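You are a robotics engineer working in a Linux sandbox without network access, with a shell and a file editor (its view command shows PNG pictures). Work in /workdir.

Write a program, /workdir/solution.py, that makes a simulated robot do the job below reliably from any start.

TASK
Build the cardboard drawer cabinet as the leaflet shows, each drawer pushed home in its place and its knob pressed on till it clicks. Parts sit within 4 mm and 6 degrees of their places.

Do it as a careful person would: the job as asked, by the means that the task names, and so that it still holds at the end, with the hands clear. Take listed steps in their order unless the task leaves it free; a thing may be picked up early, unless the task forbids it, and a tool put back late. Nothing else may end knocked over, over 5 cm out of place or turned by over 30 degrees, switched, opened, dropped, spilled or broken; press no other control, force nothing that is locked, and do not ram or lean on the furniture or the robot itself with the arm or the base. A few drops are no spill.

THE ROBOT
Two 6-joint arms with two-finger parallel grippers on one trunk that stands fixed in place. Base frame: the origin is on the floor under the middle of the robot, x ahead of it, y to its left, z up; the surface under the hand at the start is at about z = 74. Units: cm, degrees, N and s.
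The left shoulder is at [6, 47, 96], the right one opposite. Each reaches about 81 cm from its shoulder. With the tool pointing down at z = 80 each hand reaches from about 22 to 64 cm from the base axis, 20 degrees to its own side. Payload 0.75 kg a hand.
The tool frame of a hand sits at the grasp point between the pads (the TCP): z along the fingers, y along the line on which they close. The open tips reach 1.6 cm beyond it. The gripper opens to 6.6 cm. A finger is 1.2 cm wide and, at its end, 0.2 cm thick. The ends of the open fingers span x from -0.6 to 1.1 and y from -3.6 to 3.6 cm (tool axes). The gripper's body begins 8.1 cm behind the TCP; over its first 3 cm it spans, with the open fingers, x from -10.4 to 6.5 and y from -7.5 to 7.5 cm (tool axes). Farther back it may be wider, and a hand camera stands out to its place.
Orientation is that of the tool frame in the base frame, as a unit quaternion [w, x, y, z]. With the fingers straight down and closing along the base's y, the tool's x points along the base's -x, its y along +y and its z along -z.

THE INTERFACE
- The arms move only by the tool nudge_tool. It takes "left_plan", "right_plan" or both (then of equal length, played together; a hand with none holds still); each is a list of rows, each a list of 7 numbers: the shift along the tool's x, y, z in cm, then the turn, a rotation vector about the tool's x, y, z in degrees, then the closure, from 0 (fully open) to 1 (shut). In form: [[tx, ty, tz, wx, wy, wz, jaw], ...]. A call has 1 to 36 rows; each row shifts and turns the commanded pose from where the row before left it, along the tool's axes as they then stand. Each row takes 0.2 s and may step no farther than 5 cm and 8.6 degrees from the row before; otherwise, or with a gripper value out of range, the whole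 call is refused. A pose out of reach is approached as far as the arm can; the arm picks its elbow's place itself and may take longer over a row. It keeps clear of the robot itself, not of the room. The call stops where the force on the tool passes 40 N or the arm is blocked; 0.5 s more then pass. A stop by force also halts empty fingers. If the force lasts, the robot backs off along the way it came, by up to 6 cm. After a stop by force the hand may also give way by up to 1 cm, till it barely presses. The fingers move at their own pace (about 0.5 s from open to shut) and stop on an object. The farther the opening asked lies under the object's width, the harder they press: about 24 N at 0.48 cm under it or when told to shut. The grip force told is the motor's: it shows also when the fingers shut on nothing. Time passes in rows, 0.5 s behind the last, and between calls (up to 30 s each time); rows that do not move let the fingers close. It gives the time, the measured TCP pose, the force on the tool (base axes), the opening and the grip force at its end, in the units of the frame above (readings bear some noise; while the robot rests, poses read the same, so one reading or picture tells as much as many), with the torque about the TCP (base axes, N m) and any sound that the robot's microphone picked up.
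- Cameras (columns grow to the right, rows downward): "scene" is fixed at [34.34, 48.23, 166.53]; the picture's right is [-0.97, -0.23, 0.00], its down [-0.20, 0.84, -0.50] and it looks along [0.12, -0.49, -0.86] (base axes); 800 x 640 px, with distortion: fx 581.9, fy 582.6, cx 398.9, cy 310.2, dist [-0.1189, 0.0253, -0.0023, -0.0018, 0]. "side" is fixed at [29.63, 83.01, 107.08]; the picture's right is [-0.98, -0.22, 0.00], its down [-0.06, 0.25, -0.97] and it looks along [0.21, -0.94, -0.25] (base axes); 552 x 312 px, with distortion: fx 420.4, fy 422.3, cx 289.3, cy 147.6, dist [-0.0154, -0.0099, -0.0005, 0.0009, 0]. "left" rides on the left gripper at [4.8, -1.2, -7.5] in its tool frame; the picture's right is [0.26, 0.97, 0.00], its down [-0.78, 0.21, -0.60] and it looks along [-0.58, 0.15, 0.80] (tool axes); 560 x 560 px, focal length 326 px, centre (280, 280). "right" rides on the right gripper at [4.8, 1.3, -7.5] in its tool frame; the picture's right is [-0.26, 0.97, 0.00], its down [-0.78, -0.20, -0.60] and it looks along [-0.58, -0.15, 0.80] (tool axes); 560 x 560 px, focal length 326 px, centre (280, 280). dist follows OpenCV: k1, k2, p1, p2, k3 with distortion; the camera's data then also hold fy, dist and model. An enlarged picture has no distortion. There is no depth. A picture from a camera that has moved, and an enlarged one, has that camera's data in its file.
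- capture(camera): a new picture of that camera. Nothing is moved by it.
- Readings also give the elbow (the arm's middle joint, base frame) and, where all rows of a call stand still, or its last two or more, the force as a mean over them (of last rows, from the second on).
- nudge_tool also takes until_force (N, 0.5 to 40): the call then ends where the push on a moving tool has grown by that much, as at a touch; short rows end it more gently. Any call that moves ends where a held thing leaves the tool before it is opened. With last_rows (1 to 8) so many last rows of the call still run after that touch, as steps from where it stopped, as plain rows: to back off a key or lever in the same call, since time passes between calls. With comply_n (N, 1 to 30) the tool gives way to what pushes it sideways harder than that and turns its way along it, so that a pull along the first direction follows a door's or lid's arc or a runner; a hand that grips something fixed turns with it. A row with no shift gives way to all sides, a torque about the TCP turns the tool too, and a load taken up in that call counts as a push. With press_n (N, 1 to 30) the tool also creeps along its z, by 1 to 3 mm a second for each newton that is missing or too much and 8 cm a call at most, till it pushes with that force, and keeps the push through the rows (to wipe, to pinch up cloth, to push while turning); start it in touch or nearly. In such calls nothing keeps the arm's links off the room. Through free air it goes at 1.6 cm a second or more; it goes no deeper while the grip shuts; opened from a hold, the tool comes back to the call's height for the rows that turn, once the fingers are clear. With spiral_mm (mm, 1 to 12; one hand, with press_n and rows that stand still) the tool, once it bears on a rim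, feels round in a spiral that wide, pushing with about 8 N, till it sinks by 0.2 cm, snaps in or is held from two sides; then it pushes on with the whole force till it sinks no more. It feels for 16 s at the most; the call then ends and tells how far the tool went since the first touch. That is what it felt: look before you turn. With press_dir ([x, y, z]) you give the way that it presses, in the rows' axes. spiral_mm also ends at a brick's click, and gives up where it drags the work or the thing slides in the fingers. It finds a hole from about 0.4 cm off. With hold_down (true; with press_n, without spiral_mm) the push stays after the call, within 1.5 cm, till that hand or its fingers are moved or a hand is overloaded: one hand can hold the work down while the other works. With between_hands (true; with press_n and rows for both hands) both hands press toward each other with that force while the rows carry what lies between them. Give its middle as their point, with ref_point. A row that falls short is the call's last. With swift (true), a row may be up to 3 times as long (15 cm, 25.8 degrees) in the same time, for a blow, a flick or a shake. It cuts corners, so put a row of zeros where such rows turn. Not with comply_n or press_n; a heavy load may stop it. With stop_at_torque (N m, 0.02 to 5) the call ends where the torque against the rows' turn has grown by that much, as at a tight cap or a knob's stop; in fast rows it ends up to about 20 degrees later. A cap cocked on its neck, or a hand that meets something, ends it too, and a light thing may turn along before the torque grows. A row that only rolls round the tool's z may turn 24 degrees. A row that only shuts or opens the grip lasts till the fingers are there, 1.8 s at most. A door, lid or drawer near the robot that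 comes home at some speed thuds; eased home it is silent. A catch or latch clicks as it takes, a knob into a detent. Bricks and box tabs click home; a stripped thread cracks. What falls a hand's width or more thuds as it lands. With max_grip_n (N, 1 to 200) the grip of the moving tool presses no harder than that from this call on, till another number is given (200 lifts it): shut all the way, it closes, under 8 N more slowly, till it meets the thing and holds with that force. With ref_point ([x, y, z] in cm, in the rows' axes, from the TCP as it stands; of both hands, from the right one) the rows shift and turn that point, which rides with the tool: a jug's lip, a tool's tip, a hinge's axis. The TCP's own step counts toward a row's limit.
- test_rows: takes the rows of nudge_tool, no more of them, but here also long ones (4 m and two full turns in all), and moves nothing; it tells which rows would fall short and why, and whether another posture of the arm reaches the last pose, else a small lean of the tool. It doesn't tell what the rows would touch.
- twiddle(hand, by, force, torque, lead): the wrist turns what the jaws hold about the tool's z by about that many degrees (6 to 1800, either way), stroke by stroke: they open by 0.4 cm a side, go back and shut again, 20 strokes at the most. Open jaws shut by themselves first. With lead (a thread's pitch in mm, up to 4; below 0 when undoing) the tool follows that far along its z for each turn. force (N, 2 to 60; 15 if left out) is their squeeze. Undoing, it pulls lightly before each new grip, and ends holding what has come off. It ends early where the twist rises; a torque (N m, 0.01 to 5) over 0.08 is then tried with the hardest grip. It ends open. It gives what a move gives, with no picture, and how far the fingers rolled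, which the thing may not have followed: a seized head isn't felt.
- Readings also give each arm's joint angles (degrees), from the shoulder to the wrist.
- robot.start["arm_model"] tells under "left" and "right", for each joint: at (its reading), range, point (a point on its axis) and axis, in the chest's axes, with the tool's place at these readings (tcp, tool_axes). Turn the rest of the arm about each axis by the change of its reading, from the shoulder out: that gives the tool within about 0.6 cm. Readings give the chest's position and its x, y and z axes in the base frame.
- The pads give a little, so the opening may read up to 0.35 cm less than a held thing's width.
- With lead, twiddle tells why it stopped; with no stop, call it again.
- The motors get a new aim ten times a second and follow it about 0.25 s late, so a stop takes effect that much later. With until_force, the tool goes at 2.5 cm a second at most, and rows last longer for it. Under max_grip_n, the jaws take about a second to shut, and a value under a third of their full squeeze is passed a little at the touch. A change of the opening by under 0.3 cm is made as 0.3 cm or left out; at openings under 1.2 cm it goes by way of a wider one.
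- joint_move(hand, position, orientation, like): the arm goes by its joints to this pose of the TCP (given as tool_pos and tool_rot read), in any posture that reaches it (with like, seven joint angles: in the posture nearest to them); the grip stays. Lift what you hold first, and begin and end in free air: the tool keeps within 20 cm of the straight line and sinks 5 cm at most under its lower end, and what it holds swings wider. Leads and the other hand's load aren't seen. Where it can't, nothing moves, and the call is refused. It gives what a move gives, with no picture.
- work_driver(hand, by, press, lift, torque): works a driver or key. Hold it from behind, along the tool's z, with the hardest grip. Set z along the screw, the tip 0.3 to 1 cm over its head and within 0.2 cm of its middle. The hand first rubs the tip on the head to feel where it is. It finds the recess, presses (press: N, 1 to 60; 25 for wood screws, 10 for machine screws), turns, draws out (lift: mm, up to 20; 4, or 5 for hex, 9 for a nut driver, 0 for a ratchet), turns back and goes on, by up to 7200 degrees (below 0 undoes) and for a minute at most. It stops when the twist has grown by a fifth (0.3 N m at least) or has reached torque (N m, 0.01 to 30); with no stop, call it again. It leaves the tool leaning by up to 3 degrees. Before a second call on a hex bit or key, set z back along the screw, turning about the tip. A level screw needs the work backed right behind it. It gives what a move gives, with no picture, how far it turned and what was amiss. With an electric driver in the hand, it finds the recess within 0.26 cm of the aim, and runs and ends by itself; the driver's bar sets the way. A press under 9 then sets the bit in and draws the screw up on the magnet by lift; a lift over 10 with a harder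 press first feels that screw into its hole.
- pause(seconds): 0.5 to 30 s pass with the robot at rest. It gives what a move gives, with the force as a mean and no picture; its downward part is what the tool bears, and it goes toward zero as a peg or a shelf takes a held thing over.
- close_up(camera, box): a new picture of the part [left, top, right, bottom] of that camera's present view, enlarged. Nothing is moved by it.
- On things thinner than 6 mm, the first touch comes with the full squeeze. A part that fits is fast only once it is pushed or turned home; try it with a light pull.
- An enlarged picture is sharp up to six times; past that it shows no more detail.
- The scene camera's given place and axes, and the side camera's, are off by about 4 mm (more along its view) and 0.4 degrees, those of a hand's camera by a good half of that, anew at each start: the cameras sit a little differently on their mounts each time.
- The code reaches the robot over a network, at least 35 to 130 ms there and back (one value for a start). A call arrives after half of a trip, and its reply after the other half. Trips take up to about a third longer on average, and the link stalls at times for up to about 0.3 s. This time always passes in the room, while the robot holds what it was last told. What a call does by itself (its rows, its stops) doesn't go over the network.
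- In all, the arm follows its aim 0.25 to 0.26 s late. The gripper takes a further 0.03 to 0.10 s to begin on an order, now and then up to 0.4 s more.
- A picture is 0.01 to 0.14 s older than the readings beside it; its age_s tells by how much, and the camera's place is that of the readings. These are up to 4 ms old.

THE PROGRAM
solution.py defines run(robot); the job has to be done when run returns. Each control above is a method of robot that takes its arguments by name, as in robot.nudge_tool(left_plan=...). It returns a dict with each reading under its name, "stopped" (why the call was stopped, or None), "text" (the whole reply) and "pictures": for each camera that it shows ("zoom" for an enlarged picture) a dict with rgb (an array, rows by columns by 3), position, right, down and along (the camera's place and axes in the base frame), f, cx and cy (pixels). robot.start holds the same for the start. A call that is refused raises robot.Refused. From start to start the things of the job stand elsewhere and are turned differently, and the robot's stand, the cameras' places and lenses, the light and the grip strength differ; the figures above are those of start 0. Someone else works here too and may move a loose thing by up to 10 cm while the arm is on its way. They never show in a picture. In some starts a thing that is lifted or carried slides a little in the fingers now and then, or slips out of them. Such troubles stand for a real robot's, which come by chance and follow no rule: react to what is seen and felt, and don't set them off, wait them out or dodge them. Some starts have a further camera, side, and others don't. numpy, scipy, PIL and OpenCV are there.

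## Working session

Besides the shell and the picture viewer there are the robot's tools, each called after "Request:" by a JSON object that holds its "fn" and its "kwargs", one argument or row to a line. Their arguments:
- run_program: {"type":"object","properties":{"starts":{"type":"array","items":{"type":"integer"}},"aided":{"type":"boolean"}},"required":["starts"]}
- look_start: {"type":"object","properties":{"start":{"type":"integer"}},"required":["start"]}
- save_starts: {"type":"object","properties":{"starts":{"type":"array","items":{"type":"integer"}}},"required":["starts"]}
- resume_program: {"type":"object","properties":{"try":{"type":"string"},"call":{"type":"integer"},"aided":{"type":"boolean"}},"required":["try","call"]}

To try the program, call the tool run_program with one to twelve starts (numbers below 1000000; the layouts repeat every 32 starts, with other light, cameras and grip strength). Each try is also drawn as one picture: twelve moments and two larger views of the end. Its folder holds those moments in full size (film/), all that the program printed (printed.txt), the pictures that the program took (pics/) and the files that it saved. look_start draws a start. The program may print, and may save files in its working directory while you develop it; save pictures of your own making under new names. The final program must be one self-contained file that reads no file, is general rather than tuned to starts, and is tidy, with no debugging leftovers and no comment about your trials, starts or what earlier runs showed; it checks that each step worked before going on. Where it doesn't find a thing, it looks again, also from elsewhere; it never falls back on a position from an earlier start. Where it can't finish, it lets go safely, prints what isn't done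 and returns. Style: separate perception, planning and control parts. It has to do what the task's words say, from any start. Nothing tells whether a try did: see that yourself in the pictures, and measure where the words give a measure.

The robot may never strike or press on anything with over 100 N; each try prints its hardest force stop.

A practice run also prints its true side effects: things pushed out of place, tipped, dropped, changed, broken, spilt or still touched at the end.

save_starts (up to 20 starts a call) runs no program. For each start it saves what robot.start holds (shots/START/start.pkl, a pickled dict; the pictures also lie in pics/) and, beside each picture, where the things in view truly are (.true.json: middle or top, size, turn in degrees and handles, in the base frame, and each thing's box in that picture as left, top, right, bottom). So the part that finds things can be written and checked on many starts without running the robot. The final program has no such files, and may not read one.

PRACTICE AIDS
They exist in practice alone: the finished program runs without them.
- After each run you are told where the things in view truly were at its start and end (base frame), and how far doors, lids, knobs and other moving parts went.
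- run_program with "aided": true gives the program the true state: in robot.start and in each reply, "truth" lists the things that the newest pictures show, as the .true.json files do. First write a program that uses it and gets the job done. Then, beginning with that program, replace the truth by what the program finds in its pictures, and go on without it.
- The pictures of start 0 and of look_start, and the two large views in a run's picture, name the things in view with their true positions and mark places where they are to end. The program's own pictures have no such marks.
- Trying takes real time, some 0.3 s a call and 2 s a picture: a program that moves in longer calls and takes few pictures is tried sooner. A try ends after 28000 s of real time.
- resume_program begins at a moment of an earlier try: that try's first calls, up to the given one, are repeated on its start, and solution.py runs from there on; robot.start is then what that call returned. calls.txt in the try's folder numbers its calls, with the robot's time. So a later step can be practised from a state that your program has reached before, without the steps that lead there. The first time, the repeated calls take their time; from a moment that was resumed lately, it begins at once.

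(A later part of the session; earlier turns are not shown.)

```bash
cd /workdir && for r in 034_start10 032_start6 032_start7 034_start11 034_start21 032_start28; do echo "--- $r"; n=$(grep -n "has slipped" runs/$r/log.txt | head -1 | cut -d: -f1); head -$n runs/$r/log.txt | grep -v "^   #\|surprise\|settle" | tail -7 | cut -c1-170; c=$(sed -n ${n}p runs/$r/log.txt | sed 's/.*call=//'); awk -v c=$c '$1>=c-2 && $1<=c' runs/$r/moves.txt | sed 's/lead \[[^]]*\]//' | cut -c1-190; done
```

```text
--- 034_start10
 pick wall  t=266 call=171 real=930
  close_on left wall  t=282 call=183 real=957
    shut 0.50 of 0.60 off [ 0.06 -0.    0.02]
  route hand over l w0.60 tilt90 c0.4,r w0.60 tilt90 c0.4F[44.  6. 93.] | fit r w0.60 tilt15 c0.1 0.3s
 hand_over wall   t=285 call=186 real=967
   t=289 left STOP stopped in row 11 (left hand): the held thing left the tool; the commanded pose is now the measured one 
!! SETBACK the wall has slipped out of the left hand t=289 call=187
185 left n 10 q [-38.8  32.8  80.2  10.9  55.8 -51.6] dq [-0.  -6.5 -3.2 -1.4 10.   2.5]  at [49.2 16.3 86.9] F [0.4, -1.0, -3.3]
187 left n 20 q [-30.2  39.4  79.1 -45.7  74.4  -4.9] dq [  8.6   6.6  -1.2 -56.6  18.7  46.7]  at [40.9 10.8 86.7] F [0.5, 0.5, 2.0]
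--- 032_start6
 pick wall  t=297 call=177 real=929
  close_on left wall  t=312 call=184 real=948
    shut 0.48 of 0.60 off [ 0.07 -0.    0.13]
  route hand over l w0.60 tilt89 c0.4,r w0.60 tilt90 c0.4F[44.  6. 93.] | fit r w0.60 tilt15 c0.1 0.1s
 hand_over wall   t=316 call=187 real=956
   t=319 left STOP stopped in row 10 (left hand): the held thing left the tool; the commanded pose is now the measured one 
!! SETBACK the wall has slipped out of the left hand t=319 call=188
186 left n 11 q [-33.7  34.3  77.4  13.1  54.2 -39. ] dq [ 0.1 -7.  -3.1 -1.1 10.   2. ]  at [53.6 19.6 87.4] F [0.7, -0.8, -3.2]
188 left n 21 q [-30.4  35.4  77.7 -32.6  71.7  -6.3] dq [  3.4   1.1   0.3 -45.7  17.5  32.8]  at [43.5 13.3 88.1] F [0.8, -1.4, 0.8]
--- 032_start7
  close_on left roof  t=641 call=494 real=1671
    shut 1.29 of 1.34 off [ 0.12  0.   -0.06]
 tell_direction left t=645 call=497 real=1677
  route put down l w1.34 tilt38 c0.5,l w1.34 tilt39 c0.7F[40. 42. 75.] | fit l w1.34 tilt39 c0.8 0.3s
 put_down roof  t=654 call=501 real=1696
   t=658 left STOP stopped in row 10 (left hand): the held thing left the tool; the commanded pose is now the measured one 
!! SETBACK the roof has slipped out of the left hand t=658 call=502
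502 left n 18 q [-27.2  33.8  77.1  19.6  88.6 -40.6] dq [ 28.1  10.8  11.4 -31.5   3.2  45.1]  at [47.7 33.1 89.2] F [1.2, 0.0, 1.4]
--- 034_start11
 pick white drawer  t=1182 call=940 real=2863
  close_on right white drawer  t=1200 call=947 real=2882
    shut 0.36 of 0.48 off [-0.1   0.   -0.11]
  route fit r w0.48 tilt74 c0.7F 0.3s
 fit white drawer white drawer  t=1203 call=950 real=2890
   t=1207 right STOP stopped in row 15 (right hand): the held thing left the tool; the commanded pose is now the measured one 
!! SETBACK the white drawer has slipped out of the right hand t=1207 call=951
949 right n 7 q [ 39.1  12.7 110.9 -17.5  59.  -82.7] dq [-0.  -4.2 -1.9  1.7  5.9 -3.2]  at [ 37.9 -27.7  88.1] F [-0.1, -0.1, -3.5]
951 right n 29 q [ 62.7  17.1 113.6  39.6  -3.5 -60.9] dq [ 23.6   4.4   2.7  57.1 -62.5  21.8]  at [31.  -0.3 91. ] F [0.2, 0.2, 2.1]
--- 034_start21
  route pick l w1.49 tilt40 c2.0 | put down l w1.49 tilt40 c0.7,r w1.49 tilt20 c0.2[44. -8. 74.] | fit r w1.49 tilt20 c0.3 0.3s
  route pick l w1.49 tilt40 c2.0 | put down l w1.49 tilt40 c0.7,r w1.49 tilt29 c0.4[44. -8. 74.] | fit r w1.49 tilt30 c0.5 0.4s
 pick plinth  t=92 call=33 real=601
  close_on left plinth  t=134 call=39 real=651
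    shut 1.46 of 1.49 off [-0.03  0.   -0.02]
   t=137 left STOP stopped in row 7 (left hand): the held thing left the tool; the commanded pose is now the measured one 
!! SETBACK the plinth has slipped out of the left hand t=137 call=41
39 left n 2 q [-48.1  57.2  60.1 -13.9  23.3  13.5] dq [-0.2 -0.   0.  -0.5 -0.1 -0.1]  at [49.9 -4.8 78.3] F [5.6, -5.8, -2.4]
40 left n 1 q [-48.1  57.1  60.5 -13.9  22.7  13.6] dq [ 0.  -0.1  0.4  0.  -0.6  0.2]  at [50.  -4.8 78.2] F [4.3, -4.2, 0.8]
41 left n 7 q [-48.2  52.9  60.9 -12.1  26.3  11.9] dq [-0.1 -4.2  0.4  1.8  3.7 -1.7]  at [49.9 -4.8 82.1] F [0.1, 0.9, -0.6]
--- 032_start28
 put_down plinth  t=131 call=40 real=600
  route pick r w1.49 tilt30 c0.4 | fit r w1.49 tilt30 c0.5 0.0s
 pick plinth  t=145 call=50 real=629
  close_on right plinth  t=154 call=57 real=642
    shut 1.46 of 1.49 off [-0.04  0.    0.09]
   t=158 right STOP stopped in row 7 (right hand): the held thing left the tool; the commanded pose is now the measured one 
!! SETBACK the plinth has slipped out of the right hand t=158 call=59
57 right n 2 q [33.9 50.3 70.9 32.9 67.2 64.9] dq [ 0.  -0.1 -0.1  0.1 -0.2  0.1]  at [ 43.  -10.2  77.8] F [0.0, -1.1, -3.7]
58 right n 1 q [33.9 50.3 70.7 32.8 67.3 64.9] dq [ 0.   0.  -0.1 -0.1  0.1 -0. ]  at [ 43.  -10.2  77.9] F [1.1, 0.6, -0.3]
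59 right n 7 q [33.9 46.3 70.1 31.7 71.5 67.9] dq [ 0.  -4.  -0.6 -1.2  4.1  3. ]  at [ 43.  -10.2  81.8] F [-1.7, -1.9, 0.2]
```

```bash
cd /workdir; ls; wc -l src/*.py; cat src/i_motion.py
```

```text
dev
mont.py
pics
rect_leaf.py
runs
shots
solution.py
src
src_014
src_024
src_025
src_031
src_032
src_033
start0
v
   236 src/a_geometry.py
   279 src/b_parts.py
   279 src/c_edges.py
   297 src/d_belief.py
   262 src/e1_search.py
   209 src/e2_eyes.py
   113 src/e_search.py
    94 src/f_kinematics.py
    96 src/g2_site.py
   501 src/g_planner.py
   184 src/h_control.py
   136 src/i_motion.py
   165 src/j_scout.py
   352 src/k2_fitting.py
   155 src/k_skills.py
   153 src/l_job.py
  3511 total
from h_control import *  # dev

# =============================================================================
# Control, part 2: moving the true hands
# =============================================================================

STRAINED = spread(0.08, 0.25)


class Setback(Exception):
    """A step did not go as meant; it may be tried again."""


class Motion:
    def __init__(self, world, planner):
        self.world, self.planner = world, planner

    def watch(self, hand, may_stop=False):
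        """To follow every move: ends the step if the arm was stopped or a load has got loose."""
        hand.catch_up()
        for holder in self.world.hands.values():
            if holder.load is not None:
                self.check_hold(holder)
        if hand.arm.stopped and not may_stop:
            raise Setback(f"the {hand.side} arm was stopped: {hand.arm.stopped}")

    def check_hold(self, hand):
        thing, opening = hand.load, hand.arm.opening
        if opening < min(hand.slack, EMPTY) or (opening < hand.slack and "left the tool" in (hand.arm.stopped or "")):
            self.world.forget(thing)
            raise Setback(f"the {thing.kind.name} has slipped out of the {hand.side} hand")
        if opening < hand.slack:
            thing.loosen(carried(spread(0.5, 4), pose(-FINGERTIP) @ thing.local))
            hand.slack, hand.secure = EMPTY, False
            raise Setback(f"the {thing.kind.name} has shifted in the {hand.side} hand")

    def check_room(self, hand, T):
        """Ends the step if, with the hand at T, its body would bump into a part."""
        balls = hand_balls(hand.side, 1.0)
        here, there = Room(self.world.obstacles([hand.load]), None).clearance(placed_balls(np.array([hand.pose, T]), balls[balls[:, 3] > 1.5]))
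        if there < min(-0.5, here - 0.15):
            raise Setback(f"the {hand.side} hand has no room")

    def travel(self, hand, path):
        hand.arm.follow([q - hand.parent.offsets for q in path], 0.6 if hand.load is not None and hand.load.kind is PLINTH else 1.0)
        self.watch(hand)
        if hand.arm.adrift:
            hand.arm.realign()
            self.watch(hand)

    def try_to_go(self, hand, angles, opening=None):
        """Takes the hand to a posture on a free path; returns whether it got there."""
        for _ in range(3):
            path = self.planner.path(hand, angles, max(hand.arm.opening, opening or 0))
            if path is None:
                return False
            if opening is not None:
                hand.arm.closure = 1 - opening / FULL_OPENING
            self.travel(hand, path)
            if np.abs(hand.angles - angles).max() < 5 * DEG:
                return True
        hand.barred.append(angles)
        return False

    def go(self, hand, angles, opening=None):
        """The same, with the other arm moved away if it is in the way."""
        other = self.planner.other(hand)
        taken = Room(other.bodies(), None).clearance(arm_balls(hand, angles, max(hand.arm.opening, opening or 0)))[0] < 1.5
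        if (taken and other.load is None) or not self.try_to_go(hand, angles, opening):
            if other.load is None:
                self.park(other)
            if not self.try_to_go(hand, angles, opening):
                raise Setback(f"the {hand.side} arm finds no way")

    def make_room(self, stroke, load=()):
        """Parks the other hand if it is near the stroke's way."""
        other = self.planner.other(stroke.hand)
        if other.load is None and Room(other.bodies(), None).clearance(arm_balls(stroke.hand, stroke.angles, stroke.grasp.opening, load)).min() < 1.9:
            self.park(other)

    def park(self, hand):
        angles = self.planner.parking(hand)
        if np.abs(hand.angles - angles).max() > 6 * DEG and not self.try_to_go(hand, angles):
            raise Setback(f"the {hand.side} arm finds no way out")

    def readings_along(self, hand, poses):
        path, last = [hand.arm.q], hand.pose
        for T in poses:
            distance, angle = gap_between(last, T)
            for share in np.linspace(0, 1, 2 + int(max(distance, angle / 3)))[1:]:
                path.append(hand.reading_for(blend(last, T, share), path[-1]))
            last = T
        if not np.all(np.isfinite(path)):
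            raise Setback(f"a pose is out of the {hand.side} arm's reach")
        return path[1:]

    def glide(self, hand, *poses, pace=0.3, free=True, **options):
        """Moves the hand on straight lines through the poses; free is False if it may touch something."""
        hand.arm.follow(self.readings_along(hand, poses), pace, free, **options)
        self.watch(hand, "until_force" in options)

    def reach(self, hand, T, within, weights=gauge()):
        """Brings the hand to a pose in free air, as exactly as the weights ask."""
        hand.arm.link.refresh()
        self.check_room(hand, T)
        if np.linalg.norm(weights[:3] @ step_between(hand.pose, T)) > 0.4:
            self.glide(hand, T)
        hand.arm.settle(self.readings_along(hand, [T])[-1], within, weights)
        self.watch(hand)

    @contextlib.contextmanager
    def pushing(self, hand, point):
        """For a hand whose point (tool axes) touches something: a function that pushes with a force and tells whether the hand stayed.
        The push is let off at the end."""
        arm, touching, start = hand.arm, hand.arm.q, apply(hand.pose, point)

        def push(force):
            arm.bear(touching, arm.torques_for(force, hand.angles, point))
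            hand.loosen(STRAINED)
            self.watch(hand, True)
            return not arm.stopped and np.linalg.norm(apply(hand.pose, point) - start) < 1.8

        try:
            yield push
        finally:
            self.relax(hand)
            hand.loosen(9 * STRAINED)

    def relax(self, hand):
        """Lets the arm rest where it is, so that it pushes no more."""
        hand.arm.bear(hand.arm.q, np.zeros(6))
        hand.catch_up()

    def grip(self, hand, opening, **options):
        hand.arm.grip(opening, **options)
        self.watch(hand)
```

```bash
cd /workdir; cat src/k_skills.py; cat src/l_job.py
```

```text
from j_scout import *  # dev

# =============================================================================
# Control, part 4: picking, handing over and putting down, by sight
# =============================================================================


class Handling:
    def __init__(self, world, eyes, planner, motion, scout):
        self.world, self.eyes, self.planner, self.motion, self.scout = world, eyes, planner, motion, scout

    def measure_load(self, hand, views):
        return self.eyes.measure(views, hand.load, grip_doubt(hand.load, 0.5, 9, 2))

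    def study_load(self, hand, cameras=()):
        """Measures how the part now lies in the fingers, and makes sure that it is there."""
        thing = hand.load
        thing.loosen(grip_doubt(thing, 0.08, 1.0, 0.4))
        if self.measure_load(hand, self.eyes.shots([hand.side, *cameras], [thing])):
            return
        views, believed = self.eyes.shots([hand.side, *self.eyes.fixed], [thing]), self.world.belief.save()
        for swing in (0, 25, -25, 50, -50, 75, -75):
            thing.local = pose(FINGERTIP) @ turn(Y, swing) @ pose(-FINGERTIP) @ thing.local
            if self.measure_load(hand, views):
                return
            self.world.belief.restore(believed)
        if hand.slack < EMPTY:
            self.world.forget(thing)
        raise Setback(f"the {thing.kind.name} is not to be seen in the {hand.side} hand")

    def close_on(self, hand, thing, grasp):
        """Shuts the fingers on the part, which is the hand's load from then on."""
        self.motion.grip(hand, 0.0, max_grip_n=grasp.squeeze)
        met = hand.arm.opening
        if not grasp.width - 0.3 < met < grasp.width + 0.3:
            if thing.loose:
                thing.misses, thing.fumbles = 1, thing.fumbles + (met < EMPTY)
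            self.motion.grip(hand, max(grasp.opening, min(met + 0.8, FULL_OPENING)))
            self.back_off(hand)
            raise Setback(f"the {hand.side} hand shut to {met:.1f} cm on the {thing.kind.name}")
        off = step_between(hand.pose, thing.pose @ grasp.pose)
        thing.reset(hand, moved(np.eye(4), off * [1, 0, 1, 0, 1, 0]) @ inverse(grasp.pose), np.zeros((6, 6)))
        thing.loosen(grip_doubt(thing, 0.15, 1.2))
        thing.slot, thing.fumbles, thing.give = None, 0, 0.0
        hand.load, hand.grasp, hand.slack, hand.secure = thing, grasp, max(met - 0.9, 0.4 * met), True
        if thing.kind not in self.world.missing():
            self.world.last_seen.pop(thing.kind, None)
        hand.arm.friction.upset()

    def let_go(self, hand):
        hand.load = None
        self.motion.grip(hand, hand.grasp.opening)
        hand.arm.friction.upset()

    def back_off(self, hand, distance=HOVER):
        self.motion.glide(hand, hand.pose @ shift(z=-distance), free=False)

    def take_hold(self, thing, stroke):
        """Brings the hand to the grasp, looking again on the way, and shuts it. Returns the stroke as it has turned out."""
        hand, grasp, world = stroke.hand, stroke.grasp, self.world
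        self.motion.make_room(stroke, apply(inverse(grasp.pose), thing.kind.points))
        self.motion.go(hand, stroke.angles[0], grasp.opening)
        for before, distance, within in ((HOVER - 0.1, 2.5, 0.15), (2.5, 0.0, 0.12)):
            neighbours = [other for other in self.scout.around(thing.middle, 8) if other is not thing]
            self.scout.review([self.eyes.shoot(hand.side)], [thing, *neighbours[:3]])
            shifted, turned = gap_between(stroke.part @ grasp.pose, thing.pose @ grasp.pose)
            stroke = next(picks(hand, thing.kind, thing.pose, world.obstacles([thing]), world.table, [grasp], thing.give + 0.05), None)
            if thing.misses or stroke is None or shifted > 1.5 or turned > 15:
                thing.misses = max(thing.misses, 1)
                self.back_off(hand, HOVER - before)
                raise Setback(f"the {thing.kind.name} does not lie as it seemed to")
            self.motion.reach(hand, thing.pose @ grasp.pose @ shift(z=-distance), within)
        self.close_on(hand, thing, grasp)
        return stroke

    def pick(self, thing, stroke):
        hand, lift = stroke.hand, self.take_hold(thing, stroke).lift + 0.5 * (thing.kind is PLINTH)
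        self.motion.glide(hand, lifted(hand.pose, lift * Z), pace=0.25)
        self.study_load(hand)

    def tow(self, thing, stroke, T):
        """Slides a part over the table to T."""
        hand, start = self.take_hold(thing, stroke).hand, thing.pose
        self.motion.glide(hand, lifted(hand.pose, (T - start)[:3, 3] * [1, 1, 0]), pace=0.15, free=False)
        self.motion.relax(hand)
        self.leave_on_table(hand, lifted(T, (thing.pose - T)[:3, 3] * [1, 1, 0]))

    def tell_direction(self, hand):
        """Shows a part that may be the wrong way round to the fixed cameras, till it is clear."""
        self.motion.park(self.planner.other(hand))
        for camera in self.eyes.fixed:
            angles = None if hand.load.certain else self.planner.showing(hand, camera)
            if angles is not None:
                self.motion.go(hand, angles)
                self.study_load(hand, [camera])

    def hand_over(self, thing, giving, taking):
        giver, taker, grasp = giving.hand, taking.hand, taking.grasp
        self.motion.go(giver, giving.angles[1])
        self.study_load(giver, ["scene"])
        way = np.array([taker.arm.kinematics.nearest(thing.pose @ grasp.pose @ shift(z=-back), q) for back, q in zip((HOVER + 1, 0), taking.angles)])
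        room = Room(self.world.obstacles([thing]), self.world.table)
        if not np.isfinite(strain(taker, way)).all() or room.clearance(arm_balls(taker, way, grasp.opening)).min() < 0.6:
            raise Setback(f"the {thing.kind.name} has moved in the fingers")
        self.motion.go(taker, way[0], grasp.opening)
        for distance, within in ((3.0, 0.15), (0.0, 0.1)):
            if not self.measure_load(giver, [self.eyes.shoot(taker.side)]):
                raise Setback(f"the {taker.side} hand does not see the {thing.kind.name}")
            self.motion.reach(taker, thing.pose @ grasp.pose @ shift(z=-distance), within)
        self.close_on(taker, thing, grasp)
        self.let_go(giver)
        self.back_off(giver, HOVER + 1)
        self.study_load(taker, [giver.side])
        self.motion.park(giver)

    def put_down(self, thing, stroke):
        hand = stroke.hand
        self.motion.make_room(stroke, apply(thing.local, thing.kind.points))
        self.motion.go(hand, stroke.angles[2])
        self.study_load(hand, self.eyes.fixed)
        T = stroke.part @ inverse(thing.local)
        self.motion.reach(hand, lifted(T, (0, 0, 1.2)), 0.2)
        self.motion.glide(hand, lifted(T, (0, 0, -0.25)), pace=0.1, free=False)
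        self.leave_on_table(hand, stroke.part)

    def leave_on_table(self, hand, T):
        thing = hand.load
        self.let_go(hand)
        thing.reset(None, T, resting_doubt(thing.kind, T, 0.4, 2.5, 0.02, 0.1))
        self.back_off(hand)
        self.scout.review(self.eyes.shots([hand.side, "scene"], [thing]), [thing])

    def empty_hands(self, but=None):
        for hand in self.world.hands.values():
            if hand.load is not None and not (hand.load.kind is but and hand.secure):
                self.set_aside(hand)

    def set_aside(self, hand):
        """Puts what the hand holds on a free piece of the table."""
        thing = hand.load
        step = self.planner.aside(thing.kind, hand, replace(hand.grasp, pose=inverse(thing.local)), self.world.obstacles([thing]))
        if step is None:
            raise Setback(f"there is nowhere to put the {thing.kind.name}")
        self.put_down(thing, step.strokes[0])

    def clear_way(self, thing, place, grasps=None):
        """Moves aside the loose parts that hinder the thing's way into its place."""
        for other in self.planner.hindrances(thing, place, grasps):
            self.empty_hands()
            stroke = self.planner.best_pick(other)
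            if stroke is None:
                other.misses, other.give = other.misses + 1, min(other.give + 0.2, 0.6)
                raise Setback(f"the {other.kind.name} cannot be taken out of the way")
            self.pick(other, stroke)
            self.set_aside(stroke.hand)
from k2_fitting import *  # dev

# =============================================================================
# The job
# =============================================================================

ATTEMPTS, CHECK = 14, "check the cabinet"


@dataclass
class Task:
    """A piece of the work; a touch-up has a patience, the most tries in a row."""

    name: str
    action: object
    patience: int = None


class Job:
    def __init__(self, robot):
        link = self.link = Link(robot)
        world = self.world = World(link.arms, robot.start)
        world.table = Table()
        self.eyes, self.planner = Eyes(link, world), Planner(world)
        self.motion = Motion(world, self.planner)
        self.scout = Scout(world, self.eyes, self.planner, self.motion)
        self.skills = Skills(world, self.eyes, self.planner, self.motion, self.scout)
        self.shunned, self.tries, self.touch_ups = [], collections.Counter(), collections.Counter()
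        self.surveyed, self.tows, self.site, self.checked = False, 0, None, False

    def survey(self):
        self.scout.survey()
        self.surveyed = True

    def carry(self, thing, plan):
        """Follows the route that plan() gives, planned anew after each step, up to its last stroke, which it returns."""
        for _ in range(8):
            if not (thing.loose or thing.certain):
                self.skills.tell_direction(thing.parent)
            route = plan()
            if route is None:
                thing.misses, thing.give = thing.misses + thing.loose, min(thing.give + 0.2, 0.6)
                raise Setback(f"there is no way to move the {thing.kind.name}")
            action, strokes = route[0].action, route[0].strokes
            if action == "fit":
                return strokes[0]
            with self.blaming(strokes[-1].grasp):
                if action == "pick":
                    self.skills.pick(thing, *strokes)
                elif action == "hand over":
                    self.skills.hand_over(thing, *strokes)
                else:
                    self.skills.put_down(thing, strokes[0])
        raise Setback(f"the {thing.kind.name} gets nowhere")

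    @contextlib.contextmanager
    def blaming(self, grasp):
        """If what is done within fails, the grasp is less likely to be chosen again."""
        self.shunned.append(grasp)
        yield
        self.shunned.pop()

    def set_plinth(self):
        plinth = self.world.plinth
        if plinth.loose and self.tows < 2 and (tow := choose_tow(self.world)):
            self.skills.tow(plinth, *tow)
            self.tows += 1
        site = choose_site(self.world, self.planner)
        if site is None:
            raise Setback("there is no room to build in")
        if not plinth.loose or gap_between(site, plinth.pose)[0] > 1e-3:
            self.skills.put_down(plinth, self.carry(plinth, lambda: self.planner.route_to_rest(plinth, site, self.shunned)))
        self.site = site

    def part_for(self, place):
        """The part that is in a hand already, else the nearest one that can be brought to the place."""
        world = self.world
        self.skills.empty_hands(but=place.kind)
        if world.held():
            return world.held()[0]
        if not world.loose(place.kind):
            self.scout.hunt(place.kind)
        parts = sorted(world.loose(place.kind), key=lambda thing: np.linalg.norm(thing.middle - world.plinth.middle))
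        return next((thing for thing in parts[:-1] if self.planner.route_to_place(thing, place, self.shunned)), parts[-1])

    def fill(self, place):
        host = self.world.host_of(place)
        if place.kind is KNOB and protrusion(host) > 1.0:
            self.skills.empty_hands()
            self.skills.push_home(host)
        thing = self.part_for(place)
        self.skills.clear_way(thing, place)
        stroke = self.carry(thing, lambda: self.planner.route_to_place(thing, place, self.shunned))
        with self.blaming(stroke.hand.grasp):
            self.skills.fit(thing, place, stroke)
        self.touch_ups.clear()

    def check(self):
        self.skills.look_over()
        self.checked = True
        del self.touch_ups[CHECK]

    def tasks(self):
        """What is still to be done as things now stand, the most pressing first."""
        world, skills, tasks = self.world, self.skills, []
        if not self.surveyed:
            return [Task("find the parts", self.survey), Task("build the cabinet", None)]
        if self.site is None or (not world.built() and gap_between(self.site, world.plinth.pose)[0] > 3):
            tasks.append(Task("set out the plinth", self.set_plinth))
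        empty = [place for place in LEAFLET if world.part_at(place.name) is None]
        patience = 3 if empty else 6
        if not (empty or self.checked):
            tasks.append(Task(CHECK, self.check, patience))
        if world.racking() > (MOST_RACKING if world.held() else 0.25 if not empty else 0.35 if empty[0].kind is DRAWERS["blue"] else 0.55):
            tasks.append(Task("straighten the cabinet", functools.partial(skills.straighten, world.part_at("roof")), 6))
        for thing in () if world.held() else world.built():
            if thing.kind in DRAWERS.values() and protrusion(thing) > HOME:
                tasks.append(Task(f"push the {thing.place.name} home", functools.partial(skills.push_home, thing), patience))
        return tasks + [Task(f"fit the {place.name}", functools.partial(self.fill, place)) for place in empty]

    def work(self):
        """Does one task after the other. A touch-up that keeps failing is left till another part is in; any other task that does ends the work."""
        while task := next((task for task in self.tasks() if task.patience is None or self.touch_ups[task.name] < task.patience), None):
            if task.patience is None and self.tries[task.name] == ATTEMPTS:
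                break
            (self.tries if task.patience is None else self.touch_ups)[task.name] += 1
            self.attempt(task.name, task.action)

    def attempt(self, name, action):
        self.checked = False
        try:
            if self.surveyed:
                self.scout.make_sure()
            action()
        except (Setback, self.link.robot.Refused) as setback:
            print(f"Could not {name} this time: {setback}")

    def wind_up(self):
        """Leaves the hands empty and clear, and says what is not done."""
        for hand in self.world.hands.values():
            with contextlib.suppress(Setback):
                if hand.load is not None:
                    self.skills.set_aside(hand)
            with contextlib.suppress(Setback):
                self.motion.park(hand)
        undone = [task.name for task in self.tasks()]
        print("Not done: " + ", ".join(undone) if undone else "The cabinet is built.")


def run(robot):
    job = Job(robot)
    job.work()
    job.wind_up()
```

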